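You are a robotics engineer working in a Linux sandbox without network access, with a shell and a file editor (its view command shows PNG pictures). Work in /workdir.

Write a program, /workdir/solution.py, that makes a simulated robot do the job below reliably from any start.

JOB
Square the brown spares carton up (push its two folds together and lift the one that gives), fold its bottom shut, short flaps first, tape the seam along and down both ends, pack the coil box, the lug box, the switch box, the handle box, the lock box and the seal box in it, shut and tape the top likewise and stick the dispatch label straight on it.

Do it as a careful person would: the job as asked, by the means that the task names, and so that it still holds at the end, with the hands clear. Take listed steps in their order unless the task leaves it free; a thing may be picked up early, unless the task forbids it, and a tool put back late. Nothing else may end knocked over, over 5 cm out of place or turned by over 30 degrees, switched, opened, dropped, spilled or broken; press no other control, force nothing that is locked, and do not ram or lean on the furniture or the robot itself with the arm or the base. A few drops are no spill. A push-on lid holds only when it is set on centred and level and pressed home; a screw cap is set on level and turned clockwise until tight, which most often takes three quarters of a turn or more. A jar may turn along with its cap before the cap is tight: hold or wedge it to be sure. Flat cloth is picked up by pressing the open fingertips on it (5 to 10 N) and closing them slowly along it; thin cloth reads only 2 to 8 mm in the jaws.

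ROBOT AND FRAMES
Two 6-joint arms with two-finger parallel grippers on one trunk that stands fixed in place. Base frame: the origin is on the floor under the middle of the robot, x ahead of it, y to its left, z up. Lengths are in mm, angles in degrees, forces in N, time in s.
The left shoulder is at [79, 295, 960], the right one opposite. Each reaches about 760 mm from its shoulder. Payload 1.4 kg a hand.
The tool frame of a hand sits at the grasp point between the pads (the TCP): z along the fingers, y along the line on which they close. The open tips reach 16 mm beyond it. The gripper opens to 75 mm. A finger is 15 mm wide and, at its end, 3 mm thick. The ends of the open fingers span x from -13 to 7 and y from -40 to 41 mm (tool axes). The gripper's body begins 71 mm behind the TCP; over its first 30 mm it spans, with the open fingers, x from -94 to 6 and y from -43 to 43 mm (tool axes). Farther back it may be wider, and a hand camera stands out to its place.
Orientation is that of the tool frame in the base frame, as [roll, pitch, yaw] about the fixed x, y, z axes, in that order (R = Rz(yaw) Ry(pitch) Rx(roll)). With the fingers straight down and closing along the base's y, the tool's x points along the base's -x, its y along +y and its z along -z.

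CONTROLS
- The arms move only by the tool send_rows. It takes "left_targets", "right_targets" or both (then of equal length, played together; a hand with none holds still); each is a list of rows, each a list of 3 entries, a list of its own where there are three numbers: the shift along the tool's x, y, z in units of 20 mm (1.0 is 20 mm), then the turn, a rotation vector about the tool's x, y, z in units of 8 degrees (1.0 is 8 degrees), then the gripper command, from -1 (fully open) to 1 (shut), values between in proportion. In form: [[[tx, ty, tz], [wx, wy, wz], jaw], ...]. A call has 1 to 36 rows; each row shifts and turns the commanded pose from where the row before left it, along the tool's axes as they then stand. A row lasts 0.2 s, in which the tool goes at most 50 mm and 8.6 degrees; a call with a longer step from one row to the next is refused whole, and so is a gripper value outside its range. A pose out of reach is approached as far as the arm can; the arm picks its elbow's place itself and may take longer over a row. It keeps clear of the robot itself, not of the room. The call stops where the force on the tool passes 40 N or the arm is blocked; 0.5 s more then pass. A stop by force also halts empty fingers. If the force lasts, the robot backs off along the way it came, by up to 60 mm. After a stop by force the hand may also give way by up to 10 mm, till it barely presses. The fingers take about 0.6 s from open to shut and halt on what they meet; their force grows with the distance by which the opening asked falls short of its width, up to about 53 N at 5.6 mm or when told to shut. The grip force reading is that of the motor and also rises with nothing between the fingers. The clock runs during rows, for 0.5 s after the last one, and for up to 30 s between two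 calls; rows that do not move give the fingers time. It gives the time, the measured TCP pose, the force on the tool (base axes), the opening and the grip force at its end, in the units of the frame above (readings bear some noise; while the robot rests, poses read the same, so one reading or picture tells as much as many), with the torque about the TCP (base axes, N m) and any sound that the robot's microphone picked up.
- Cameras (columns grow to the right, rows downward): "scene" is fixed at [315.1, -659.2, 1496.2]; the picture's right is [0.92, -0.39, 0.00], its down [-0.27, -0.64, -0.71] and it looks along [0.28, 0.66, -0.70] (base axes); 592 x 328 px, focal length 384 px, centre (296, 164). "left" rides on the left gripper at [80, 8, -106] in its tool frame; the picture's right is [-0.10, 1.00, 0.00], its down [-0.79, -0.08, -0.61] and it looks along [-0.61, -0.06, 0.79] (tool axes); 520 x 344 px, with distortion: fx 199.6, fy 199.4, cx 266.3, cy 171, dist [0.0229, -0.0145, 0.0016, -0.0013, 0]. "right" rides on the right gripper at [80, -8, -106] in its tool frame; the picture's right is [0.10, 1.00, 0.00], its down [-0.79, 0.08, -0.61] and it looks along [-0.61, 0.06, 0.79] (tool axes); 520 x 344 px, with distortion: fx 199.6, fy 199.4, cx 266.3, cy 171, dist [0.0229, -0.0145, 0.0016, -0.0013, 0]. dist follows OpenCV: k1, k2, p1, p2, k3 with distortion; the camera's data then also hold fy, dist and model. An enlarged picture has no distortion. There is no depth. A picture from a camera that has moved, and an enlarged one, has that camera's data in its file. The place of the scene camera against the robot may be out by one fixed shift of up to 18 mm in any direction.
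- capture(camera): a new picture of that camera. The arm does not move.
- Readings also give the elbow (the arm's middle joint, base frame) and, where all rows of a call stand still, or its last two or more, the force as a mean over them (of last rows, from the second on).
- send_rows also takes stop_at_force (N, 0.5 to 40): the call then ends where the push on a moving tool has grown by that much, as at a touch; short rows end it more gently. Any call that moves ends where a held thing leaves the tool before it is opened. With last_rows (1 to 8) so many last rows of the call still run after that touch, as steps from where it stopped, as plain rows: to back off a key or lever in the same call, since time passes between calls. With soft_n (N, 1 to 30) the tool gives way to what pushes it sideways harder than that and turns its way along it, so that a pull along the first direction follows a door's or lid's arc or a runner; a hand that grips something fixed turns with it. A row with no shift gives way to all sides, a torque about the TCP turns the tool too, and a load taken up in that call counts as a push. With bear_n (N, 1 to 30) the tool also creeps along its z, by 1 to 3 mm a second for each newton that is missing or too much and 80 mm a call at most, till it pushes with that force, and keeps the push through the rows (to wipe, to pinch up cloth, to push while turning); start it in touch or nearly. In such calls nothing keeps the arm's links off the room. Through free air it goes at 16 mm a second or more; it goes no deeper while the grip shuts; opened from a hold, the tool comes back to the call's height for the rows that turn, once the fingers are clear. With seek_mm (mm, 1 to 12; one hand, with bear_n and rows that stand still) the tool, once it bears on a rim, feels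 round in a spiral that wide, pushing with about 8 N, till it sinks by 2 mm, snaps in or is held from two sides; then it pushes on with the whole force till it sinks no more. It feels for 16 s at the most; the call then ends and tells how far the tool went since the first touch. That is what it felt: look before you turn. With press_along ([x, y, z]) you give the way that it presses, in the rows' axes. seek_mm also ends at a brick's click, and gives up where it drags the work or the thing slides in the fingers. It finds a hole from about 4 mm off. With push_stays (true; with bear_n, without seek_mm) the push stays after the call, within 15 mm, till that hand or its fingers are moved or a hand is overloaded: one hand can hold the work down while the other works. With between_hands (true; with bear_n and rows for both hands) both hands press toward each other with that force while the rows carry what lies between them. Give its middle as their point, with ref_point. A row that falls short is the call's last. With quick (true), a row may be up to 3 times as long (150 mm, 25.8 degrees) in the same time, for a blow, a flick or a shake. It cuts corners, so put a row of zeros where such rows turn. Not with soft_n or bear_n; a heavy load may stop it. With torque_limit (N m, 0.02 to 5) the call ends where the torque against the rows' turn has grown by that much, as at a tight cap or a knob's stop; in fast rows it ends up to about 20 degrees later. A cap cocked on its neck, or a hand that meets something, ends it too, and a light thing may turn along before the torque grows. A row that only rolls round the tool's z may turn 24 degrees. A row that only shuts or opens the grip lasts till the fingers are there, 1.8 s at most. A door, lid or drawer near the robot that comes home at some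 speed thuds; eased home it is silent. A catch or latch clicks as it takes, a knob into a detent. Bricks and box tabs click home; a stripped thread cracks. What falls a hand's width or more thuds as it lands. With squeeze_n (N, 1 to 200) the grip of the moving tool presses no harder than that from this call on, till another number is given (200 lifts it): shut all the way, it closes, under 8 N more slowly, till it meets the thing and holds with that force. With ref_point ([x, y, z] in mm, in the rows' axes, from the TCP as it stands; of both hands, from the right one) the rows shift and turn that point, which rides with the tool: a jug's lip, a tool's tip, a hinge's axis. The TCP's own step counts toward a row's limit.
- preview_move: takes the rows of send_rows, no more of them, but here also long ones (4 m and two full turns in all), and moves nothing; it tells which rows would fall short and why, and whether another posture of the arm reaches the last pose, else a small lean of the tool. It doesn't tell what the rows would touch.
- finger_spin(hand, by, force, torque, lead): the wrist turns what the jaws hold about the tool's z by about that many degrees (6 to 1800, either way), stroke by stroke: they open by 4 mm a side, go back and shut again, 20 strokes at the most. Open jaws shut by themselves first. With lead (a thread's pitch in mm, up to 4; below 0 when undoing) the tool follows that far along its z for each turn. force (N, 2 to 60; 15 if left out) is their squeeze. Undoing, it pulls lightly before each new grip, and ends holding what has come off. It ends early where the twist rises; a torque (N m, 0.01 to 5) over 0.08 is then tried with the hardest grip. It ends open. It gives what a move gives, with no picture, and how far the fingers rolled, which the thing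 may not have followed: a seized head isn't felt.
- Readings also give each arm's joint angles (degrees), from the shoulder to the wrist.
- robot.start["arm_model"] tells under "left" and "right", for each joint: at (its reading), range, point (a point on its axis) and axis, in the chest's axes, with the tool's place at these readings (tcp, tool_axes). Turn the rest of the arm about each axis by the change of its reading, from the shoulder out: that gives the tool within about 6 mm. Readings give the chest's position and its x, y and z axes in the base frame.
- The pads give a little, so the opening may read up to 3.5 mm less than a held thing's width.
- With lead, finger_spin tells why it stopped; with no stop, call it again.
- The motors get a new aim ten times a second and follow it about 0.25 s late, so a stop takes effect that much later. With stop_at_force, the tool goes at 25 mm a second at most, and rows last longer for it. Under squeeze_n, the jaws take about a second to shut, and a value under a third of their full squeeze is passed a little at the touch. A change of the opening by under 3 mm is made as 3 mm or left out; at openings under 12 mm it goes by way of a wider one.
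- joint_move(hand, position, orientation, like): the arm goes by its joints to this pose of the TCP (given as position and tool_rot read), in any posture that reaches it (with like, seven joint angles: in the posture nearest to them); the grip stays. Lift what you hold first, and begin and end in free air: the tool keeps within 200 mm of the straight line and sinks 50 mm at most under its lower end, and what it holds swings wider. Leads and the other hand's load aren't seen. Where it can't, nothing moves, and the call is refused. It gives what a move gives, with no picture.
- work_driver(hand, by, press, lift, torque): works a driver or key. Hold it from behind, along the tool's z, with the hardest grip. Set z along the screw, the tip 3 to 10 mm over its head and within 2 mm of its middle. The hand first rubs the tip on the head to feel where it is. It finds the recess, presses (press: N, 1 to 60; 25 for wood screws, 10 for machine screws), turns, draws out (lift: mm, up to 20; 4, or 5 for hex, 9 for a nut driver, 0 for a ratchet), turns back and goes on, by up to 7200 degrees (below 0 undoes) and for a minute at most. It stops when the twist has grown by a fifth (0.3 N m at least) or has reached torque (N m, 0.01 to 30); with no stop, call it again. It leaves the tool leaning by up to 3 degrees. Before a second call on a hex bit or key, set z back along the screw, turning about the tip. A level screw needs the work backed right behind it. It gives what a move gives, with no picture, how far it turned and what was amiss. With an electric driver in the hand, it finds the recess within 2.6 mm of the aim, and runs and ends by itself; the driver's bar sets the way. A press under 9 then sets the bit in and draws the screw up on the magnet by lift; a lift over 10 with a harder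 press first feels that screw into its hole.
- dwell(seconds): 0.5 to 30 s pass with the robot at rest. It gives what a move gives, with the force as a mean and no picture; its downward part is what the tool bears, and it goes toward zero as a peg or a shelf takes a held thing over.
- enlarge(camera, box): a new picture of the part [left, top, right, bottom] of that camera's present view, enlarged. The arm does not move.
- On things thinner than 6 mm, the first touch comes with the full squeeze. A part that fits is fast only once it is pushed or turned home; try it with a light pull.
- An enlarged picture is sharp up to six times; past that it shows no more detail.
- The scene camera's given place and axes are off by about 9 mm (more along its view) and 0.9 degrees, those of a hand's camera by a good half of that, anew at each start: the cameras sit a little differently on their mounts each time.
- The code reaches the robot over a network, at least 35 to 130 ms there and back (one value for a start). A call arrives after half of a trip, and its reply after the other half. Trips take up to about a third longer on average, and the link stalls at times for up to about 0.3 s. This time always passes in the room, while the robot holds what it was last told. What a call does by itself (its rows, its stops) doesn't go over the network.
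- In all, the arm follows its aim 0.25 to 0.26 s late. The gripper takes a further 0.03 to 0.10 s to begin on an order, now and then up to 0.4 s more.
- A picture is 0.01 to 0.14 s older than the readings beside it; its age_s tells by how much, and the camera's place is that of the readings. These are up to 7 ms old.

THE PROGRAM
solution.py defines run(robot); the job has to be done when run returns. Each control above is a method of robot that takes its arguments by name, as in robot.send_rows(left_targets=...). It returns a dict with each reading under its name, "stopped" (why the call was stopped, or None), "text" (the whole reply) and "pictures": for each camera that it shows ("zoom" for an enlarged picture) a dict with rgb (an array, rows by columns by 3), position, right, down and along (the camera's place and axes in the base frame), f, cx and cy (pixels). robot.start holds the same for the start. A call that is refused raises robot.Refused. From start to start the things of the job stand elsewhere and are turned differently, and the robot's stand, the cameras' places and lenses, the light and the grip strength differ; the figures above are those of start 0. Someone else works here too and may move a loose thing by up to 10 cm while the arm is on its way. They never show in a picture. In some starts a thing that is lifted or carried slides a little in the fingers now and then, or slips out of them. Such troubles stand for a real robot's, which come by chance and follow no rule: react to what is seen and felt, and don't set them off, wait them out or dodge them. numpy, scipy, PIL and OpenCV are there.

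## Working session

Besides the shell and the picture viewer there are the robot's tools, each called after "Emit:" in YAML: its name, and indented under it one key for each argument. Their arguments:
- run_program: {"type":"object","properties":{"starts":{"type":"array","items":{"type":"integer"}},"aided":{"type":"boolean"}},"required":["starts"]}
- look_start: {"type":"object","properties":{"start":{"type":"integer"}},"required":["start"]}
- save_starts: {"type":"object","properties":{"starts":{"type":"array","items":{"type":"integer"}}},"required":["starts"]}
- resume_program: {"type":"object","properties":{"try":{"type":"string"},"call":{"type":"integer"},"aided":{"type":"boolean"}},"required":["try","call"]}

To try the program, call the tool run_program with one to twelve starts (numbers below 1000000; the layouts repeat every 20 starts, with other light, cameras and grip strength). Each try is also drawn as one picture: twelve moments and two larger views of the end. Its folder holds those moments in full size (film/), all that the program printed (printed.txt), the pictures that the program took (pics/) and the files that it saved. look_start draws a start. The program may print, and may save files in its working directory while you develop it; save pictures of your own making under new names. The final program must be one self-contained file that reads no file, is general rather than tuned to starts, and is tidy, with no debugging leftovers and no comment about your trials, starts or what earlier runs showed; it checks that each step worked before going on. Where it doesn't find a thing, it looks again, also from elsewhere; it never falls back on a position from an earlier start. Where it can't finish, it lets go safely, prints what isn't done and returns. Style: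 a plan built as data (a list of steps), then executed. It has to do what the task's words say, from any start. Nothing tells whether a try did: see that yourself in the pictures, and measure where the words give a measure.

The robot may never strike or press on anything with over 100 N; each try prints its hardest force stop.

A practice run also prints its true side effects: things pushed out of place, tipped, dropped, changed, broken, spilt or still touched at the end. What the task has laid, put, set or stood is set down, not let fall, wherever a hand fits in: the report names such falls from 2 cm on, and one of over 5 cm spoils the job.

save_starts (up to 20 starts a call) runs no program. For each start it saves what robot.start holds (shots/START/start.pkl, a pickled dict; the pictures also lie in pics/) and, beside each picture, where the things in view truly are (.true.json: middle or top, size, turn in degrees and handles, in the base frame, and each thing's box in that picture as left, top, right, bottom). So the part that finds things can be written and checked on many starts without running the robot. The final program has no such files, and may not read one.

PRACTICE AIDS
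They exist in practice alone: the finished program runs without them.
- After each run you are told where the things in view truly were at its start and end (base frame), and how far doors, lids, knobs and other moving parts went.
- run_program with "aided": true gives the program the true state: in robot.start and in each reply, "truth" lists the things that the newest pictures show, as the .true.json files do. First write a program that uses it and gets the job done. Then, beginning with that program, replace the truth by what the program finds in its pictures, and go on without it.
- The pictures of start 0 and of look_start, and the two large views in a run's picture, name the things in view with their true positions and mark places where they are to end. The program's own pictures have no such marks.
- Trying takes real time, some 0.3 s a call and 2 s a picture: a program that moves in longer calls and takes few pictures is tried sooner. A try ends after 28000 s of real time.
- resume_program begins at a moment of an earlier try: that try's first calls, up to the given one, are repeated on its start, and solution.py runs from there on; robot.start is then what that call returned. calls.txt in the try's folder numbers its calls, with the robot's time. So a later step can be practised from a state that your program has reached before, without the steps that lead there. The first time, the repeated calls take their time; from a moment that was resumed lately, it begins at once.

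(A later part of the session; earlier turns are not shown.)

Emit:
run_program:
  starts: [102,104,106,107,112,94,110,115,113]
  aided: true

```text
start 102: the program ran to its end; ended at 1675 s after 1106 calls; force stops 0; side effects: spares lug box on the floor; spares lug box was dropped, not set down; lug box was let fall 110 cm into its place; picture: runs/101_start102/film.png
truly, at the start (base frame, mm): brown spares carton middle [533.0, -142.0, 742.0], turned -89.0 degrees; coil box middle [425.0, 47.0, 759.0], turned -75.0 degrees; brown spares carton inside top [488.0, -142.0, 818.0], turned -89.0 degrees; lug box middle [541.0, 16.0, 757.0], turned 76.0 degrees; switch box middle [563.0, 116.0, 755.0], turned -78.0 degrees; handle box middle [483.0, 281.0, 754.0], turned -143.0 degrees; lock box middle [474.0, 166.0, 753.0], turned 32.0 degrees; seal box middle [580.0, 278.0, 752.0], turned -9.0 degrees; dispatch label middle [691.0, 117.0, 815.0], turned -68.0 degrees; brown spares carton left bottom flap middle [447.0, -108.0, 748.0], turned to 0.0 degrees (shut 90.0, open 0.0); brown spares carton front bottom flap middle [444.0, -143.0, 742.0], turned to 0.0 degrees (shut 90.0, open 0.0); brown spares carton back bottom flap middle [446.0, -293.0, 751.0], turned to 0.0 degrees (shut 90.0, open 0.0); brown spares carton left wall middle [532.0, -107.0, 748.0], turned to 2.0 degrees (shut 90.0, open 0.0); brown spares carton right bottom flap middle [450.0, -328.0, 744.0], turned to -0.0 degrees (shut 90.0, open 0.0); brown spares carton back wall middle [535.0, -292.0, 751.0], turned to 178.0 degrees (shut 90.0, open 0.0); brown spares carton right wall middle [535.0, -327.0, 744.0], turned to 2.0 degrees (shut 90.0, open 0.0)
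truly, at the end (base frame, mm): brown spares carton middle [531.0, -139.0, 792.0], turned -90.0 degrees; coil box middle [427.0, -141.0, 764.0], turned -178.0 degrees; handle box middle [483.0, 281.0, 754.0], turned -143.0 degrees; lock box middle [473.0, 166.0, 753.0], turned 31.0 degrees; seal box middle [580.0, 278.0, 752.0], turned -9.0 degrees; dispatch label middle [691.0, 117.0, 815.0], turned -68.0 degrees; brown spares carton back top flap middle [377.0, -146.0, 881.0], turned to -0.2 degrees (shut 90.0, open 0.0); brown spares carton right top flap middle [455.0, -255.0, 877.0], turned to 0.0 degrees (shut 90.0, open 0.0); brown spares carton left top flap middle [453.0, -32.0, 877.0], turned to 1.4 degrees (shut 90.0, open 0.0); brown spares carton back wall middle [377.0, -146.0, 792.0], turned to 92.6 degrees (shut 90.0, open 0.0); brown spares carton right wall middle [454.0, -255.0, 792.0], turned to 87.4 degrees (shut 90.0, open 0.0); brown spares carton left wall middle [453.0, -31.0, 792.0], turned to 87.4 degrees (shut 90.0, open 0.0); brown spares carton front top flap middle [531.0, -139.0, 881.0], turned to -0.1 degrees (shut 90.0, open 0.0); brown spares carton right bottom flap middle [453.0, -216.0, 746.0], turned to 89.9 degrees (shut 90.0, open 0.0)
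truly, parts that move: brown spares carton left bottom flap turns from 90 (shut) to 0 (open) degrees: 0 at the start, 0 to 150.7 on the way, 89.8 at the end; brown spares carton front bottom flap turns from 90 (shut) to 0 (open) degrees: 0 at the start, -2.4 to 90.4 on the way, 90.1 at the end; brown spares carton back bottom flap turns from 90 (shut) to 0 (open) degrees: 0 at the start, -2.3 to 90.4 on the way, 90.2 at the end; brown spares carton left wall turns from 90 (shut) to 0 (open) degrees: 2 at the start, 2 to 101.8 on the way, 87.4 at the end; brown spares carton right bottom flap turns from 90 (shut) to 0 (open) degrees: -0 at the start, -0 to 148.2 on the way, 89.9 at the end; brown spares carton back wall turns from 90 (shut) to 0 (open) degrees: 178 at the start, 45 to 178 on the way, 92.6 at the end; brown spares carton right wall turns from 90 (shut) to 0 (open) degrees: 2 at the start, 2 to 135 on the way, 87.4 at the end; brown spares carton left top flap turns from 90 (shut) to 0 (open) degrees: 0 at the start, 0 to 1.6 on the way, 1.4 at the end
FAILED 20 pack the lug box

start 104: the program ran to its end; ended at 2751 s after 1768 calls; force stops 0; side effects: none; picture: runs/101_start104/film.png
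truly, at the start (base frame, mm): brown spares carton middle [432.0, -178.0, 742.0], turned -59.0 degrees; coil box middle [429.0, 105.0, 759.0], turned 74.0 degrees; brown spares carton inside top [394.0, -201.0, 818.0], turned -59.0 degrees; lug box middle [565.0, 81.0, 757.0], turned 92.0 degrees; switch box middle [570.0, 300.0, 755.0], turned -180.0 degrees; handle box middle [360.0, -18.0, 754.0], turned -90.0 degrees; lock box middle [365.0, 205.0, 753.0], turned -146.0 degrees; seal box middle [337.0, 109.0, 752.0], turned -66.0 degrees; dispatch label middle [654.0, 66.0, 815.0], turned -95.0 degrees; brown spares carton left bottom flap middle [341.0, -191.0, 748.0], turned to 0.0 degrees (shut 90.0, open 0.0); brown spares carton left wall middle [414.0, -148.0, 748.0], turned to 2.0 degrees (shut 90.0, open 0.0); brown spares carton front bottom flap middle [356.0, -223.0, 742.0], turned to 0.0 degrees (shut 90.0, open 0.0); brown spares carton left top flap middle [487.0, -104.0, 748.0], turned to 0.0 degrees (shut 90.0, open 0.0); brown spares carton front top flap middle [508.0, -132.0, 742.0], turned to 0.0 degrees (shut 90.0, open 0.0); brown spares carton back bottom flap middle [433.0, -352.0, 751.0], turned to 0.0 degrees (shut 90.0, open 0.0); brown spares carton back wall middle [509.0, -306.0, 751.0], turned to 178.0 degrees (shut 90.0, open 0.0)
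truly, at the end (base frame, mm): brown spares carton middle [475.0, -76.0, 792.0], turned -35.0 degrees; dispatch label middle [455.0, -112.0, 845.0], turned -126.0 degrees; brown spares carton back top flap middle [412.0, -173.0, 843.0], turned to 90.3 degrees (shut 90.0, open 0.0); brown spares carton back wall middle [390.0, -204.0, 792.0], turned to 91.8 degrees (shut 90.0, open 0.0); brown spares carton left top flap middle [373.0, -97.0, 839.0], turned to 90.0 degrees (shut 90.0, open 0.0); brown spares carton right top flap middle [492.0, -183.0, 839.0], turned to 90.3 degrees (shut 90.0, open 0.0); brown spares carton front top flap middle [453.0, -107.0, 843.0], turned to 90.3 degrees (shut 90.0, open 0.0); brown spares carton left wall middle [341.0, -76.0, 792.0], turned to 88.2 degrees (shut 90.0, open 0.0); brown spares carton right wall middle [524.0, -205.0, 792.0], turned to 88.2 degrees (shut 90.0, open 0.0)
truly, parts that move: brown spares carton left bottom flap turns from 90 (shut) to 0 (open) degrees: 0 at the start, 0 to 151.3 on the way, 89.7 at the end; brown spares carton left wall turns from 90 (shut) to 0 (open) degrees: 2 at the start, 2 to 102.6 on the way, 88.2 at the end; brown spares carton front bottom flap turns from 90 (shut) to 0 (open) degrees: 0 at the start, 0 to 90.4 on the way, 90 at the end; brown spares carton left top flap turns from 90 (shut) to 0 (open) degrees: 0 at the start, 0 to 132.2 on the way, 90 at the end; brown spares carton front top flap turns from 90 (shut) to 0 (open) degrees: 0 at the start, -0.3 to 90.3 on the way, 90.3 at the end; brown spares carton back bottom flap turns from 90 (shut) to 0 (open) degrees: 0 at the start, 0 to 90.4 on the way, 90 at the end; brown spares carton back wall turns from 90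 (shut) to 0 (open) degrees: 178 at the start, 45 to 178 on the way, 91.8 at the end; brown spares carton back top flap turns from 90 (shut) to 0 (open) degrees: 0 at the start, 0 to 90.3 on the way, 90.3 at the end

start 106: the program ran to its end; ended at 2381 s after 1579 calls; force stops 0; side effects: none; picture: runs/101_start106/film.png
truly, at the start (base frame, mm): brown spares carton middle [520.0, -268.0, 742.0], turned -88.0 degrees; coil box middle [464.0, 77.0, 759.0], turned -10.0 degrees; brown spares carton inside top [476.0, -270.0, 818.0], turned -88.0 degrees; lug box middle [620.0, -49.0, 757.0], turned -61.0 degrees; switch box middle [547.0, 81.0, 755.0], turned 48.0 degrees; handle box middle [552.0, 213.0, 754.0], turned -30.0 degrees; lock box middle [514.0, -19.0, 753.0], turned -16.0 degrees; seal box middle [407.0, -3.0, 752.0], turned 99.0 degrees; dispatch label middle [695.0, 114.0, 815.0], turned -105.0 degrees; brown spares carton left bottom flap middle [434.0, -236.0, 748.0], turned to 0.0 degrees (shut 90.0, open 0.0); brown spares carton front bottom flap middle [431.0, -271.0, 742.0], turned to 0.0 degrees (shut 90.0, open 0.0); brown spares carton left wall middle [519.0, -233.0, 748.0], turned to 2.0 degrees (shut 90.0, open 0.0); brown spares carton back bottom flap middle [436.0, -421.0, 751.0], turned to 0.0 degrees (shut 90.0, open 0.0); brown spares carton right bottom flap middle [441.0, -456.0, 744.0], turned to -0.0 degrees (shut 90.0, open 0.0); brown spares carton back wall middle [525.0, -418.0, 751.0], turned to 178.0 degrees (shut 90.0, open 0.0); brown spares carton left top flap middle [604.0, -231.0, 748.0], turned to 0.0 degrees (shut 90.0, open 0.0)
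truly, at the end (base frame, mm): brown spares carton middle [476.0, -73.0, 792.0], turned -35.0 degrees; seal box middle [517.0, -155.0, 759.0], turned -124.0 degrees; dispatch label middle [459.0, -110.0, 845.0], turned -126.0 degrees; brown spares carton back top flap middle [415.0, -171.0, 843.0], turned to 90.3 degrees (shut 90.0, open 0.0); brown spares carton back wall middle [394.0, -202.0, 792.0], turned to 92.5 degrees (shut 90.0, open 0.0); brown spares carton left top flap middle [375.0, -94.0, 839.0], turned to 90.0 degrees (shut 90.0, open 0.0); brown spares carton right top flap middle [494.0, -181.0, 839.0], turned to 90.0 degrees (shut 90.0, open 0.0); brown spares carton front top flap middle [454.0, -104.0, 843.0], turned to 90.2 degrees (shut 90.0, open 0.0); brown spares carton left wall middle [343.0, -74.0, 792.0], turned to 87.5 degrees (shut 90.0, open 0.0); brown spares carton back bottom flap middle [415.0, -171.0, 742.0], turned to 90.0 degrees (shut 90.0, open 0.0); brown spares carton right wall middle [527.0, -201.0, 792.0], turned to 87.5 degrees (shut 90.0, open 0.0)
truly, parts that move: brown spares carton left bottom flap turns from 90 (shut) to 0 (open) degrees: 0 at the start, -0.2 to 149.5 on the way, 89.7 at the end; brown spares carton front bottom flap turns from 90 (shut) to 0 (open) degrees: 0 at the start, 0 to 90.3 on the way, 90 at the end; brown spares carton left wall turns from 90 (shut) to 0 (open) degrees: 2 at the start, 2 to 102.5 on the way, 87.5 at the end; brown spares carton back bottom flap turns from 90 (shut) to 0 (open) degrees: 0 at the start, 0 to 90.3 on the way, 90 at the end; brown spares carton right bottom flap turns from 90 (shut) to 0 (open) degrees: -0 at the start, -0 to 148.1 on the way, 89.7 at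 the end; brown spares carton back wall turns from 90 (shut) to 0 (open) degrees: 178 at the start, 45 to 178 on the way, 92.5 at the end; brown spares carton left top flap turns from 90 (shut) to 0 (open) degrees: 0 at the start, -1.8 to 143.6 on the way, 90 at the end; brown spares carton right wall turns from 90 (shut) to 0 (open) degrees: 2 at the start, 2 to 135 on the way, 87.5 at the end

start 107: the program ran to its end; ended at 653 s after 378 calls; force stops 0; side effects: none; picture: runs/101_start107/film.png
truly, at the start (base frame, mm): brown spares carton middle [430.0, -90.0, 742.0], turned -90.0 degrees; coil box middle [488.0, 293.0, 759.0], turned -1.0 degrees; brown spares carton inside top [385.0, -90.0, 818.0], turned -90.0 degrees; lug box middle [342.0, 326.0, 757.0], turned 164.0 degrees; switch box middle [434.0, 60.0, 755.0], turned 12.0 degrees; handle box middle [275.0, 266.0, 754.0], turned -1.0 degrees; lock box middle [288.0, 160.0, 753.0], turned 34.0 degrees; seal box middle [414.0, 139.0, 752.0], turned 17.0 degrees; dispatch label middle [590.0, 130.0, 815.0], turned -90.0 degrees; brown spares carton front bottom flap middle [341.0, -90.0, 742.0], turned to 0.0 degrees (shut 90.0, open 0.0); brown spares carton left bottom flap middle [345.0, -55.0, 748.0], turned to 0.0 degrees (shut 90.0, open 0.0); brown spares carton back bottom flap middle [341.0, -240.0, 751.0], turned to 0.0 degrees (shut 90.0, open 0.0); brown spares carton left wall middle [430.0, -55.0, 748.0], turned to 2.0 degrees (shut 90.0, open 0.0); brown spares carton back wall middle [430.0, -240.0, 751.0], turned to 178.0 degrees (shut 90.0, open 0.0); brown spares carton right bottom flap middle [345.0, -275.0, 744.0], turned to -0.0 degrees (shut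 90.0, open 0.0); brown spares carton right wall middle [430.0, -275.0, 744.0], turned to 2.0 degrees (shut 90.0, open 0.0)
truly, at the end (base frame, mm): brown spares carton middle [376.0, -203.0, 866.0], turned -33.0 degrees; coil box middle [488.0, 293.0, 759.0], turned -1.0 degrees; brown spares carton inside top [418.0, -139.0, 911.0], turned -33.0 degrees; lug box middle [342.0, 326.0, 757.0], turned 164.0 degrees; switch box middle [352.0, 223.0, 760.0], turned 84.0 degrees; handle box middle [275.0, 266.0, 754.0], turned -1.0 degrees; lock box middle [288.0, 160.0, 753.0], turned 34.0 degrees; seal box middle [414.0, 139.0, 752.0], turned 17.0 degrees; dispatch label middle [590.0, 130.0, 815.0], turned -90.0 degrees; blue tape gun middle [464.0, -546.0, 769.0], turned 10.0 degrees; brown spares carton left bottom flap middle [358.0, -102.0, 911.0], turned to 93.3 degrees (shut 90.0, open 0.0); brown spares carton left wall middle [327.0, -80.0, 866.0], turned to 87.4 degrees (shut 90.0, open 0.0); brown spares carton front top flap middle [377.0, -202.0, 778.0], turned to 1.7 degrees (shut 90.0, open 0.0); brown spares carton right wall middle [514.0, -202.0, 866.0], turned to 87.4 degrees (shut 90.0, open 0.0); brown spares carton right top flap middle [514.0, -202.0, 782.0], turned to -0.0 degrees (shut 90.0, open 0.0); brown spares carton back bottom flap middle [448.0, -104.0, 940.0], turned to 53.2 degrees (shut 90.0, open 0.0)
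truly, parts that move: brown spares carton front bottom flap turns from 90 (shut) to 0 (open) degrees: 0 at the start, 0 to 90.4 on the way, 53.3 at the end; brown spares carton left bottom flap turns from 90 (shut) to 0 (open) degrees: 0 at the start, 0 to 153.8 on the way, 93.3 at the end; brown spares carton back bottom flap turns from 90 (shut) to 0 (open) degrees: 0 at the start, 0 to 90.3 on the way, 53.2 at the end; brown spares carton left wall turns from 90 (shut) to 0 (open) degrees: 2 at the start, 2 to 102.7 on the way, 87.4 at the end; brown spares carton back wall turns from 90 (shut) to 0 (open) degrees: 178 at the start, 45 to 178 on the way, 92.6 at the end; brown spares carton right bottom flap turns from 90 (shut) to 0 (open) degrees: -0 at the start, -0 to 147 on the way, 89.1 at the end; brown spares carton right wall turns from 90 (shut) to 0 (open) degrees: 2 at the start, 2 to 135 on the way, 87.4 at the end; brown spares carton left top flap turns from 90 (shut) to 0 (open) degrees: 0 at the start, 0 to 0 on the way, 0 at the end
FAILED 10 fetch the tape gun

start 112: the program ran to its end; ended at 2177 s after 1412 calls; force stops 0; side effects: none; picture: runs/101_start112/film.png
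truly, at the start (base frame, mm): brown spares carton middle [490.0, -46.0, 742.0], turned -69.0 degrees; coil box middle [525.0, 384.0, 759.0], turned -177.0 degrees; brown spares carton inside top [449.0, -62.0, 818.0], turned -69.0 degrees; lug box middle [492.0, 127.0, 757.0], turned -71.0 degrees; switch box middle [548.0, 256.0, 755.0], turned -138.0 degrees; handle box middle [448.0, 239.0, 754.0], turned -12.0 degrees; lock box middle [407.0, 338.0, 753.0], turned 171.0 degrees; seal box middle [404.0, 130.0, 752.0], turned -47.0 degrees; dispatch label middle [728.0, 149.0, 815.0], turned -63.0 degrees; brown spares carton left bottom flap middle [398.0, -44.0, 748.0], turned to 0.0 degrees (shut 90.0, open 0.0); brown spares carton front bottom flap middle [407.0, -78.0, 742.0], turned to 0.0 degrees (shut 90.0, open 0.0); brown spares carton left wall middle [478.0, -14.0, 748.0], turned to 2.0 degrees (shut 90.0, open 0.0); brown spares carton left top flap middle [557.0, 17.0, 748.0], turned to 0.0 degrees (shut 90.0, open 0.0); brown spares carton back bottom flap middle [460.0, -218.0, 751.0], turned to 0.0 degrees (shut 90.0, open 0.0); brown spares carton front top flap middle [573.0, -15.0, 742.0], turned to 0.0 degrees (shut 90.0, open 0.0); brown spares carton right bottom flap middle [476.0, -249.0, 744.0], turned to -0.0 degrees (shut 90.0, open 0.0)
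truly, at the end (base frame, mm): brown spares carton middle [474.0, -68.0, 792.0], turned -34.0 degrees; seal box middle [519.0, -153.0, 759.0], turned -124.0 degrees; dispatch label middle [454.0, -110.0, 845.0], turned -124.0 degrees; brown spares carton back top flap middle [414.0, -167.0, 843.0], turned to 90.2 degrees (shut 90.0, open 0.0); brown spares carton back wall middle [393.0, -199.0, 792.0], turned to 92.5 degrees (shut 90.0, open 0.0); brown spares carton left top flap middle [373.0, -91.0, 839.0], turned to 89.9 degrees (shut 90.0, open 0.0); brown spares carton right top flap middle [493.0, -176.0, 839.0], turned to 89.9 degrees (shut 90.0, open 0.0); brown spares carton left wall middle [341.0, -71.0, 792.0], turned to 87.5 degrees (shut 90.0, open 0.0); brown spares carton front top flap middle [452.0, -100.0, 843.0], turned to 90.1 degrees (shut 90.0, open 0.0); brown spares carton left bottom flap middle [373.0, -91.0, 745.0], turned to 89.7 degrees (shut 90.0, open 0.0); brown spares carton right wall middle [526.0, -196.0, 792.0], turned to 87.5 degrees (shut 90.0, open 0.0)
truly, parts that move: brown spares carton left bottom flap turns from 90 (shut) to 0 (open) degrees: 0 at the start, 0 to 149 on the way, 89.7 at the end; brown spares carton front bottom flap turns from 90 (shut) to 0 (open) degrees: 0 at the start, -0.2 to 90.3 on the way, 90 at the end; brown spares carton left wall turns from 90 (shut) to 0 (open) degrees: 2 at the start, 2 to 100.7 on the way, 87.5 at the end; brown spares carton left top flap turns from 90 (shut) to 0 (open) degrees: 0 at the start, -0.4 to 143.6 on the way, 89.9 at the end; brown spares carton back bottom flap turns from 90 (shut) to 0 (open) degrees: 0 at the start, -0.2 to 90.3 on the way, 90 at the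 end; brown spares carton front top flap turns from 90 (shut) to 0 (open) degrees: 0 at the start, 0 to 90.3 on the way, 90.1 at the end; brown spares carton right bottom flap turns from 90 (shut) to 0 (open) degrees: -0 at the start, -0.1 to 146.5 on the way, 89.7 at the end; brown spares carton back wall turns from 90 (shut) to 0 (open) degrees: 178 at the start, 45 to 178 on the way, 92.5 at the end

start 94: the program ran to its end; ended at 738 s after 417 calls; force stops 0; side effects: none; picture: runs/101_start94/film.png
truly, at the start (base frame, mm): coil box middle [500.0, 120.0, 759.0], turned 128.0 degrees; brown spares carton inside top [382.0, -296.0, 818.0], turned -61.0 degrees; lug box middle [437.0, -27.0, 757.0], turned 172.0 degrees; switch box middle [543.0, -96.0, 755.0], turned -101.0 degrees; handle box middle [387.0, 205.0, 754.0], turned -132.0 degrees; lock box middle [412.0, 78.0, 753.0], turned -88.0 degrees; seal box middle [340.0, 52.0, 752.0], turned -103.0 degrees; dispatch label middle [651.0, -3.0, 815.0], turned -99.0 degrees; brown spares carton left bottom flap middle [330.0, -284.0, 748.0], turned to 0.0 degrees (shut 90.0, open 0.0); brown spares carton front bottom flap middle [343.0, -317.0, 742.0], turned to 0.0 degrees (shut 90.0, open 0.0); brown spares carton left wall middle [404.0, -243.0, 748.0], turned to 2.0 degrees (shut 90.0, open 0.0); brown spares carton back bottom flap middle [416.0, -448.0, 751.0], turned to 0.0 degrees (shut 90.0, open 0.0); brown spares carton left top flap middle [479.0, -203.0, 748.0], turned to 0.0 degrees (shut 90.0, open 0.0); brown spares carton front top flap middle [499.0, -231.0, 742.0], turned to 0.0 degrees (shut 90.0, open 0.0); brown spares carton back wall middle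 [493.0, -406.0, 751.0], turned to 178.0 degrees (shut 90.0, open 0.0); brown spares carton back top flap middle [571.0, -363.0, 751.0], turned to 0.0 degrees (shut 90.0, open 0.0)
truly, at the end (base frame, mm): brown spares carton middle [295.0, -145.0, 866.0], turned -41.0 degrees; coil box middle [528.0, 147.0, 759.0], turned 178.0 degrees; brown spares carton inside top [345.0, -87.0, 911.0], turned -41.0 degrees; lug box middle [431.0, 296.0, 757.0], turned 179.0 degrees; switch box middle [355.0, 299.0, 755.0], turned -20.0 degrees; handle box middle [387.0, 205.0, 754.0], turned -132.0 degrees; lock box middle [355.0, 125.0, 753.0], turned 178.0 degrees; seal box middle [481.0, 220.0, 764.0], turned -169.0 degrees; dispatch label middle [651.0, -3.0, 815.0], turned -99.0 degrees; brown spares carton front bottom flap middle [301.0, -137.0, 954.0], turned to 14.6 degrees (shut 90.0, open 0.0); brown spares carton left bottom flap middle [286.0, -51.0, 951.0], turned to -8.5 degrees (shut 90.0, open 0.0); brown spares carton right bottom flap middle [454.0, -205.0, 951.0], turned to -1.4 degrees (shut 90.0, open 0.0); brown spares carton back bottom flap middle [444.0, -116.0, 955.0], turned to 1.4 degrees (shut 90.0, open 0.0); brown spares carton left wall middle [287.0, -56.0, 866.0], turned to 51.1 degrees (shut 90.0, open 0.0); brown spares carton right wall middle [454.0, -204.0, 866.0], turned to 51.1 degrees (shut 90.0, open 0.0); brown spares carton front top flap middle [296.0, -144.0, 778.0], turned to 1.8 degrees (shut 90.0, open 0.0)
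truly, parts that move: brown spares carton left bottom flap turns from 90 (shut) to 0 (open) degrees: 0 at the start, -22.7 to 4.7 on the way, -8.5 at the end; brown spares carton front bottom flap turns from 90 (shut) to 0 (open) degrees: 0 at the start, -2.4 to 29.4 on the way, 14.6 at the end; brown spares carton left wall turns from 90 (shut) to 0 (open) degrees: 2 at the start, 2 to 103 on the way, 51.1 at the end; brown spares carton back bottom flap turns from 90 (shut) to 0 (open) degrees: 0 at the start, -3.4 to 9.5 on the way, 1.4 at the end; brown spares carton left top flap turns from 90 (shut) to 0 (open) degrees: 0 at the start, -0.5 to 0.3 on the way, -0.5 at the end; brown spares carton front top flap turns from 90 (shut) to 0 (open) degrees: 0 at the start, -0.2 to 2.9 on the way, 1.8 at the end; brown spares carton back wall turns from 90 (shut) to 0 (open) degrees: 178 at the start, 45 to 178 on the way, 128.9 at the end; brown spares carton back top flap turns from 90 (shut) to 0 (open) degrees: 0 at the start, -1.3 to 0.7 on the way, 0.7 at the end
FAILED 7 fold the short bottom flaps

start 110: the program ran to its end; ended at 2215 s after 1382 calls; force stops 0; side effects: none; picture: runs/101_start110/film.png
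truly, at the start (base frame, mm): brown spares carton middle [419.0, -220.0, 742.0], turned -73.0 degrees; coil box middle [455.0, 224.0, 759.0], turned -151.0 degrees; brown spares carton inside top [376.0, -233.0, 818.0], turned -73.0 degrees; lug box middle [335.0, 205.0, 757.0], turned 51.0 degrees; switch box middle [329.0, -35.0, 755.0], turned 64.0 degrees; handle box middle [565.0, 228.0, 754.0], turned 178.0 degrees; lock box middle [326.0, 67.0, 753.0], turned -156.0 degrees; seal box middle [410.0, -6.0, 752.0], turned 52.0 degrees; dispatch label middle [556.0, 57.0, 815.0], turned -76.0 degrees; brown spares carton left bottom flap middle [327.0, -211.0, 748.0], turned to 0.0 degrees (shut 90.0, open 0.0); brown spares carton front bottom flap middle [334.0, -246.0, 742.0], turned to 0.0 degrees (shut 90.0, open 0.0); brown spares carton left wall middle [409.0, -187.0, 748.0], turned to 2.0 degrees (shut 90.0, open 0.0); label feeder middle [581.0, 63.0, 777.0], turned -76.0 degrees; brown spares carton back bottom flap middle [377.0, -389.0, 751.0], turned to 0.0 degrees (shut 90.0, open 0.0); brown spares carton back wall middle [462.0, -364.0, 751.0], turned to 178.0 degrees (shut 90.0, open 0.0); brown spares carton left top flap middle [490.0, -162.0, 748.0], turned to 0.0 degrees (shut 90.0, open 0.0)
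truly, at the end (base frame, mm): brown spares carton middle [481.0, -74.0, 792.0], turned -35.0 degrees; seal box middle [521.0, -160.0, 759.0], turned -126.0 degrees; dispatch label middle [459.0, -116.0, 845.0], turned -123.0 degrees; brown spares carton back top flap middle [420.0, -173.0, 843.0], turned to 90.2 degrees (shut 90.0, open 0.0); brown spares carton back wall middle [398.0, -204.0, 792.0], turned to 92.5 degrees (shut 90.0, open 0.0); brown spares carton left top flap middle [380.0, -96.0, 839.0], turned to 89.9 degrees (shut 90.0, open 0.0); brown spares carton right top flap middle [499.0, -183.0, 839.0], turned to 89.9 degrees (shut 90.0, open 0.0); brown spares carton front top flap middle [459.0, -106.0, 843.0], turned to 90.2 degrees (shut 90.0, open 0.0); brown spares carton left wall middle [348.0, -75.0, 792.0], turned to 87.5 degrees (shut 90.0, open 0.0); brown spares carton back bottom flap middle [420.0, -173.0, 742.0], turned to 90.0 degrees (shut 90.0, open 0.0); brown spares carton left bottom flap middle [380.0, -96.0, 745.0], turned to 89.7 degrees (shut 90.0, open 0.0); brown spares carton right wall middle [531.0, -203.0, 792.0], turned to 87.5 degrees (shut 90.0, open 0.0); label feeder middle [581.0, 63.0, 777.0], turned -75.0 degrees
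truly, parts that move: brown spares carton left bottom flap turns from 90 (shut) to 0 (open) degrees: 0 at the start, 0 to 154 on the way, 89.7 at the end; brown spares carton front bottom flap turns from 90 (shut) to 0 (open) degrees: 0 at the start, -1.5 to 90.4 on the way, 90 at the end; brown spares carton left wall turns from 90 (shut) to 0 (open) degrees: 2 at the start, 2 to 100.9 on the way, 87.5 at the end; brown spares carton back bottom flap turns from 90 (shut) to 0 (open) degrees: 0 at the start, -1.5 to 90.3 on the way, 90 at the end; brown spares carton back wall turns from 90 (shut) to 0 (open) degrees: 178 at the start, 45 to 178 on the way, 92.5 at the end; brown spares carton left top flap turns from 90 (shut) to 0 (open) degrees: 0 at the start, -1.7 to 143.5 on the way, 89.9 at the end; brown spares carton front top flap turns from 90 (shut) to 0 (open) degrees: 0 at the start, 0 to 90.3 on the way, 90.2 at the end; brown spares carton back top flap turns from 90 (shut) to 0 (open) degrees: 0 at the start, -0.1 to 90.3 on the way, 90.2 at the end

start 115: the program ran to its end; ended at 2470 s after 1519 calls; force stops 0; side effects: spares lock box was dropped, not set down; lock box was let fall 17 cm into its place; picture: runs/101_start115/film.png
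truly, at the start (base frame, mm): brown spares carton middle [453.0, -165.0, 742.0], turned -52.0 degrees; coil box middle [468.0, 75.0, 759.0], turned -20.0 degrees; brown spares carton inside top [418.0, -193.0, 818.0], turned -52.0 degrees; lug box middle [542.0, 210.0, 757.0], turned -63.0 degrees; switch box middle [376.0, 252.0, 755.0], turned 102.0 degrees; handle box middle [361.0, 168.0, 754.0], turned 17.0 degrees; lock box middle [692.0, -45.0, 753.0], turned -144.0 degrees; seal box middle [358.0, 5.0, 752.0], turned -2.0 degrees; dispatch label middle [654.0, 73.0, 815.0], turned -72.0 degrees; brown spares carton left bottom flap middle [365.0, -190.0, 748.0], turned to 0.0 degrees (shut 90.0, open 0.0); brown spares carton front bottom flap middle [383.0, -220.0, 742.0], turned to 0.0 degrees (shut 90.0, open 0.0); brown spares carton left wall middle [432.0, -138.0, 748.0], turned to 2.0 degrees (shut 90.0, open 0.0); brown spares carton left top flap middle [498.0, -85.0, 748.0], turned to 0.0 degrees (shut 90.0, open 0.0); brown spares carton front top flap middle [523.0, -110.0, 742.0], turned to 0.0 degrees (shut 90.0, open 0.0); brown spares carton back bottom flap middle [476.0, -338.0, 751.0], turned to 0.0 degrees (shut 90.0, open 0.0); brown spares carton back wall middle [546.0, -283.0, 751.0], turned to 178.0 degrees (shut 90.0, open 0.0)
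truly, at the end (base frame, mm): brown spares carton middle [462.0, -76.0, 792.0], turned -34.0 degrees; lock box middle [508.0, 169.0, 753.0], turned -160.0 degrees; dispatch label middle [444.0, -113.0, 845.0], turned -124.0 degrees; brown spares carton back top flap middle [402.0, -175.0, 843.0], turned to 90.3 degrees (shut 90.0, open 0.0); brown spares carton left top flap middle [362.0, -99.0, 839.0], turned to 90.0 degrees (shut 90.0, open 0.0); brown spares carton back wall middle [381.0, -207.0, 792.0], turned to 92.6 degrees (shut 90.0, open 0.0); brown spares carton left wall middle [329.0, -79.0, 792.0], turned to 87.4 degrees (shut 90.0, open 0.0); brown spares carton right top flap middle [481.0, -184.0, 839.0], turned to 90.0 degrees (shut 90.0, open 0.0); brown spares carton front top flap middle [441.0, -108.0, 843.0], turned to 90.2 degrees (shut 90.0, open 0.0)
truly, parts that move: brown spares carton left bottom flap turns from 90 (shut) to 0 (open) degrees: 0 at the start, 0 to 152.5 on the way, 89.7 at the end; brown spares carton front bottom flap turns from 90 (shut) to 0 (open) degrees: 0 at the start, 0 to 90.4 on the way, 90 at the end; brown spares carton left wall turns from 90 (shut) to 0 (open) degrees: 2 at the start, 2 to 103.1 on the way, 87.4 at the end; brown spares carton left top flap turns from 90 (shut) to 0 (open) degrees: 0 at the start, -3.3 to 136.5 on the way, 90 at the end; brown spares carton front top flap turns from 90 (shut) to 0 (open) degrees: 0 at the start, 0 to 90.3 on the way, 90.2 at the end; brown spares carton back bottom flap turns from 90 (shut) to 0 (open) degrees: 0 at the start, 0 to 90.3 on the way, 90 at the end; brown spares carton back wall turns from 90 (shut) to 0 (open) degrees: 178 at the start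, 45 to 178 on the way, 92.6 at the end; brown spares carton back top flap turns from 90 (shut) to 0 (open) degrees: 0 at the start, -0.3 to 90.4 on the way, 90.3 at the end

start 113: the program ran to its end; ended at 2334 s after 1432 calls; force stops 0; side effects: none; picture: runs/101_start113/film.png
truly, at the start (base frame, mm): brown spares carton middle [369.0, -158.0, 742.0], turned -60.0 degrees; coil box middle [457.0, 143.0, 759.0], turned -106.0 degrees; brown spares carton inside top [331.0, -180.0, 818.0], turned -60.0 degrees; lug box middle [435.0, 38.0, 757.0], turned 57.0 degrees; switch box middle [475.0, 289.0, 755.0], turned 173.0 degrees; handle box middle [325.0, 190.0, 754.0], turned -96.0 degrees; lock box middle [343.0, 90.0, 753.0], turned -64.0 degrees; seal box middle [387.0, 319.0, 752.0], turned -119.0 degrees; dispatch label middle [604.0, 102.0, 815.0], turned -106.0 degrees; brown spares carton left wall middle [352.0, -128.0, 748.0], turned to 2.0 degrees (shut 90.0, open 0.0); brown spares carton left bottom flap middle [278.0, -170.0, 748.0], turned to 0.0 degrees (shut 90.0, open 0.0); brown spares carton front bottom flap middle [292.0, -202.0, 742.0], turned to 0.0 degrees (shut 90.0, open 0.0); brown spares carton left top flap middle [425.0, -85.0, 748.0], turned to 0.0 degrees (shut 90.0, open 0.0); brown spares carton front top flap middle [446.0, -114.0, 742.0], turned to 0.0 degrees (shut 90.0, open 0.0); brown spares carton back wall middle [444.0, -288.0, 751.0], turned to 178.0 degrees (shut 90.0, open 0.0); brown spares carton back bottom flap middle [367.0, -332.0, 751.0], turned to 0.0 degrees (shut 90.0, open 0.0)
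truly, at the end (base frame, mm): brown spares carton middle [468.0, -72.0, 792.0], turned -35.0 degrees; seal box middle [508.0, -157.0, 759.0], turned -123.0 degrees; dispatch label middle [451.0, -109.0, 845.0], turned -125.0 degrees; brown spares carton back top flap middle [407.0, -171.0, 843.0], turned to 90.3 degrees (shut 90.0, open 0.0); brown spares carton back wall middle [385.0, -202.0, 792.0], turned to 92.5 degrees (shut 90.0, open 0.0); brown spares carton left top flap middle [367.0, -94.0, 839.0], turned to 90.0 degrees (shut 90.0, open 0.0); brown spares carton right top flap middle [486.0, -180.0, 839.0], turned to 90.0 degrees (shut 90.0, open 0.0); brown spares carton front top flap middle [446.0, -104.0, 843.0], turned to 90.2 degrees (shut 90.0, open 0.0); brown spares carton left wall middle [334.0, -74.0, 792.0], turned to 87.5 degrees (shut 90.0, open 0.0); brown spares carton back bottom flap middle [407.0, -171.0, 742.0], turned to 90.0 degrees (shut 90.0, open 0.0); brown spares carton left bottom flap middle [367.0, -94.0, 745.0], turned to 89.7 degrees (shut 90.0, open 0.0); brown spares carton right wall middle [518.0, -201.0, 792.0], turned to 87.5 degrees (shut 90.0, open 0.0)
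truly, parts that move: brown spares carton left wall turns from 90 (shut) to 0 (open) degrees: 2 at the start, 2 to 100.9 on the way, 87.5 at the end; brown spares carton left bottom flap turns from 90 (shut) to 0 (open) degrees: 0 at the start, 0 to 153.5 on the way, 89.7 at the end; brown spares carton front bottom flap turns from 90 (shut) to 0 (open) degrees: 0 at the start, 0 to 90.4 on the way, 90 at the end; brown spares carton left top flap turns from 90 (shut) to 0 (open) degrees: 0 at the start, -0.9 to 143.5 on the way, 90 at the end; brown spares carton front top flap turns from 90 (shut) to 0 (open) degrees: 0 at the start, 0 to 90.3 on the way, 90.2 at the end; brown spares carton back wall turns from 90 (shut) to 0 (open) degrees: 178 at the start, 45 to 178 on the way, 92.5 at the end; brown spares carton back bottom flap turns from 90 (shut) to 0 (open) degrees: 0 at the start, 0 to 90.4 on the way, 90 at the end; brown spares carton back top flap turns from 90 (shut) to 0 (open) degrees: 0 at the start, 0 to 90.4 on the way, 90.3 at the end
```

```bash
cd /workdir/runs; echo 107; awk '/== 9 /{p=1} p' 101_start107/log.txt | grep -v "PRINT\|NOT OK" | cut -c1-210 | head -24; echo 94;  awk '/== 5 /{p=1} p' 101_start94/log.txt | grep -v "PRINT\|NOT OK" | cut -c1-210 | head -40; echo 115; awk '/== 24 /{p=1} /== 26/{p=0} p' 101_start115/log.txt | grep -v "PRINT" | cut -c1-210; echo 102; grep -A3 DROPPED 101_start102/log.txt | cut -c1-150 | tail -5
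```

```text
107
== 9 fold the long bottom flaps  #239
    wait #258 l(439,-104,930) e(-10,2,2) F(-2,0,7) g0 r(405,-168,930) e(5,2,3) F(0,0,13) g0 bb=90 fb=90 ft=2 lb=93 lw=87 rb=90 c(377,-202,866) -33 90
   seen (422,-136,-34) corner 92  (54,88,55,88) | true bb=53 fb=53 ft=1 lb=93 lw=87 rb=89 c(376,-203,866) -33 90
CHECKPOINT 265  MB 276 t 468.3
== 10 fetch the tape gun  #265
   gun (501,-534,9,0,0) err (3,5,0) #270
   EXC act Trouble('a finger has come down on the tape gun') #280 ['fetch_gun', 'shift_gun', 'pick_gun']
   seen (422,-136,-34) corner 92  (54,88,55,88) | true bb=53 ft=1 lb=93 lw=87 c(376,-203,866) -33 90
== 10 fetch the tape gun AGAIN 1 #281
   gun (501,-528,12,0,0) err (2,1,0) #290
   EXC act Trouble('a finger has come down on the tape gun') #298 ['fetch_gun', 'shift_gun', 'pick_gun']
   seen (422,-136,-34) corner 92  (54,88,55,88) | true bb=53 ft=1 lb=93 lw=87 c(376,-203,866) -33 90
== 10 fetch the tape gun AGAIN 2 #299
   gun (502,-529,11,0,0) err (1,1,0) #308
   EXC act Trouble('a finger has come down on the tape gun') #318 ['fetch_gun', 'shift_gun', 'pick_gun']
   seen (422,-136,-34) corner 92  (54,88,55,88) | true bb=53 ft=1 lb=93 lw=87 c(376,-203,866) -33 90
== 10 fetch the tape gun AGAIN 3 #319
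   gun (502,-529,11,0,0) err (1,1,0) #328
   EXC act Trouble('a finger has come down on the tape gun') #338 ['fetch_gun', 'shift_gun', 'pick_gun']
   seen (422,-136,-34) corner 92  (54,88,55,88) | true bb=53 ft=1 lb=93 lw=87 c(376,-203,866) -33 90
== 10 fetch the tape gun AGAIN 4 #339
   gun (502,-530,10,0,0) err (1,2,0) #348
   EXC act Trouble('a finger has come down on the tape gun') #357 ['fetch_gun', 'shift_gun', 'pick_gun']
   seen (422,-136,-34) corner 92  (54,88,55,88) | true bb=53 ft=1 lb=93 lw=87 c(376,-203,866) -33 90
94
== 5 square the carton up  #282
    wait #295 l(302,213,1081) e(5,-3,4) F(1,0,0) g0 r(401,-189,847) e(-2,-15,4) F(0,-2,5) g0 rw=135 c(403,-163,742) -96 0
   seen (405,-157,-95) corner 93 lying (0,0,0,0) | true lw=92 c(403,-163,742) -96 0
CHECKPOINT 301  MB 246 t 500.3
== 6 turn its bottom up  #301
   seen (427,-143,-87) corner 93  (0,0,0,0) | true ft=1 lw=86 c(347,-145,866) -88 90
CHECKPOINT 320  MB 246 t 533.8
== 7 fold the short bottom flaps  #320
    wait #331 l(425,-50,922) e(-8,33,50) F(-6,8,18) g0 r(447,-229,901) e(31,-26,22) F(0,-4,8) g0 bb=-3 fb=-2 lb=3 lw=15 rb=4 c(368,-105,866) -44 90
   felt 67.01338601501745 84.31524506127302
  !! 334 578.5 {'right hand out of reach, approached as far as the arm can': 'row 9 (row 9: joint 4 at its end (1 is at the shoulder); short by 4.0 mm and 0.0 degrees)'}
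   reset left  dt 0.8 moved (0,0,0) F (-1,-1,0) (-1,0,0) 
   reset right  dt 0.8 moved (0,0,0) F (1,-1,0) (0,0,0) 
   EXC done Trouble('right hand out of reach, approached as far as the arm can') #336 ['short_folded', 'see_carton', 'rest', 'swing', 'swing', 'send']
== 7 fold the short bottom flaps AGAIN 1 #336
    wait #349 l(436,-68,907) e(15,4,37) F(2,1,9) g0 r(433,-225,893) e(6,-17,4) F(0,-2,4) g0 bb=2 bt=-1 ft=1 rb=-1 rw=26 c(344,-190,866) -2 90
   felt 73.67064254202961 86.42924608627179
   seen (371,-146,-130) corner 93  (0,15,0,19) | true bb=1 ft=1 lw=44 c(345,-194,866) 0 90
== 7 fold the short bottom flaps AGAIN 2 #374
    wait #387 l(447,-69,904) e(40,22,15) F(1,2,6) g0 r(337,-178,899) e(-4,14,20) F(-3,0,14) g0 bb=9 fb=29 ft=2 lb=-22 lw=33 c(316,-147,866) -21 90
   felt 85.80497513091534 74.46626829662546
   seen (342,-133,-172) corner 93  (0,64,0,5) | true bb=1 fb=14 lb=-10 lw=42 rb=-1 c(301,-142,866) -38 90
== 7 fold the short bottom flaps AGAIN 3 #414
   NO WAY l  cost0.06 margin(49,50,52,52,51,45,31) q4 =99 table=184 own(58,44,48,44,32,27,24) sep=128
   NO WAY r  cost0.29 margin(3,7,14,22,32,44,48) q4 =99 table=177 own(52,38,43,31,8,-4,-9) sep=272
   EXC act Trouble('there is no way to reach the flaps') #414 ['fold_short', 'fold', 'needed']
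   felt 5.0 5.0
   seen (342,-98,-44) corner 93  (0,-14,0,12) | true bb=1 fb=14 ft=1 lb=-8 lw=51 rb=-1 c(295,-145,866) -41 90
FAILED
115
== 24 pack the lock box  #1000
  !! 1020 1607.3 {'heard': 'thud'}
   reset left  dt 0.8 moved (0,0,0) F (0,0,0) (-1,0,0) 
   !! DROPPED left (477,153,1006) over (504,167,753) 0
   EXC act Trouble('dropped') #1023 ['pack', 'put_box', 'put_box', 'begin', 'swing', 'swing', 'bad']
   seen (397,-64,-90) corner 90  (0,0,0,0) | true lt=-1 lw=87 c(474,-62,792) -91 90
   carton err (0,-4) in: co(12,-39,12)88 T90/(8,-40) lu(11,32,-2)-1 T177/(7,31) sw(-70,-32,-1)0/(-57,-31) ha(-67,32,3)-87 T90/(-73,32) lo(-230,103,-8)24/(-109,32)
CHECKPOINT 1035  MB 261 t 1627.9
== 25 pack the seal box  #1035
   EXC act Trouble('the seal box does not stay in place') #1066 ['pack', 'lay_box_flat', 'move_box', 'pick_box']
   seen (398,-63,-90) corner 90  (0,0,0,0) | true lt=-1 lw=87 c(474,-62,792) -91 90
   carton err (1,-3) in: co(12,-39,12)88 T90/(7,-41) lu(11,32,-2)-1 T177/(7,30) sw(-70,-32,-1)0/(-78,-33) ha(-67,32,3)-87 T90/(-73,33) lo(-232,106,-8)21/(10,-49)
   NOT OK
== 25 pack the seal box AGAIN 1 #1079
   reset left  dt 0.9 moved (0,0,0) F (0,0,0) (0,0,-1) 
   !! DROPPED left (479,248,867)  (477,230,757) 90
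   EXC act Trouble('dropped') #1105 ['pack', 'put_box', 'put_box', 'begin', 'swing', 'swing', 'bad']
   seen (397,-64,-90) corner 90  (0,0,0,0) | true lt=-1 lw=87 c(474,-62,792) -91 90
   carton err (0,-4) in: co(12,-39,12)88 T90/(7,-41) lu(11,32,-2)-1 T177/(6,31) sw(-70,-32,-1)0/(-56,-32) ha(-67,32,3)-87 T90/(-74,32)
   NOT OK
== 25 pack the seal box AGAIN 1 #1117
   seen (398,-62,-90) corner 90  (0,0,0,0) | true lt=-1 lw=87 rt=-1 c(474,-62,792) -91 90
   carton err (2,-2) in: co(13,-41,12)84 T90/(8,-43) lu(11,32,-2)-1 T177/(8,30) sw(-70,-32,-1)0/(-76,-34) ha(-67,32,3)-87 T90/(-73,31) se(84,31,-1)0/(82,29)
CHECKPOINT 1169  MB 261 t 1812.7
102
--
   !! DROPPED right (344,-196,1157)  (90,-541,17) 0
   EXC act Trouble('dropped') #919 ['pack', 'put_box', 'put_box', 'begin', 'swing', 'swing', 'bad']
   PRINT Trouble: dropped
   seen (448,-165,-89) corner 89  (0,0,0,0) | true lt=1 lw=87 c(527,-159,792) -90 90
```

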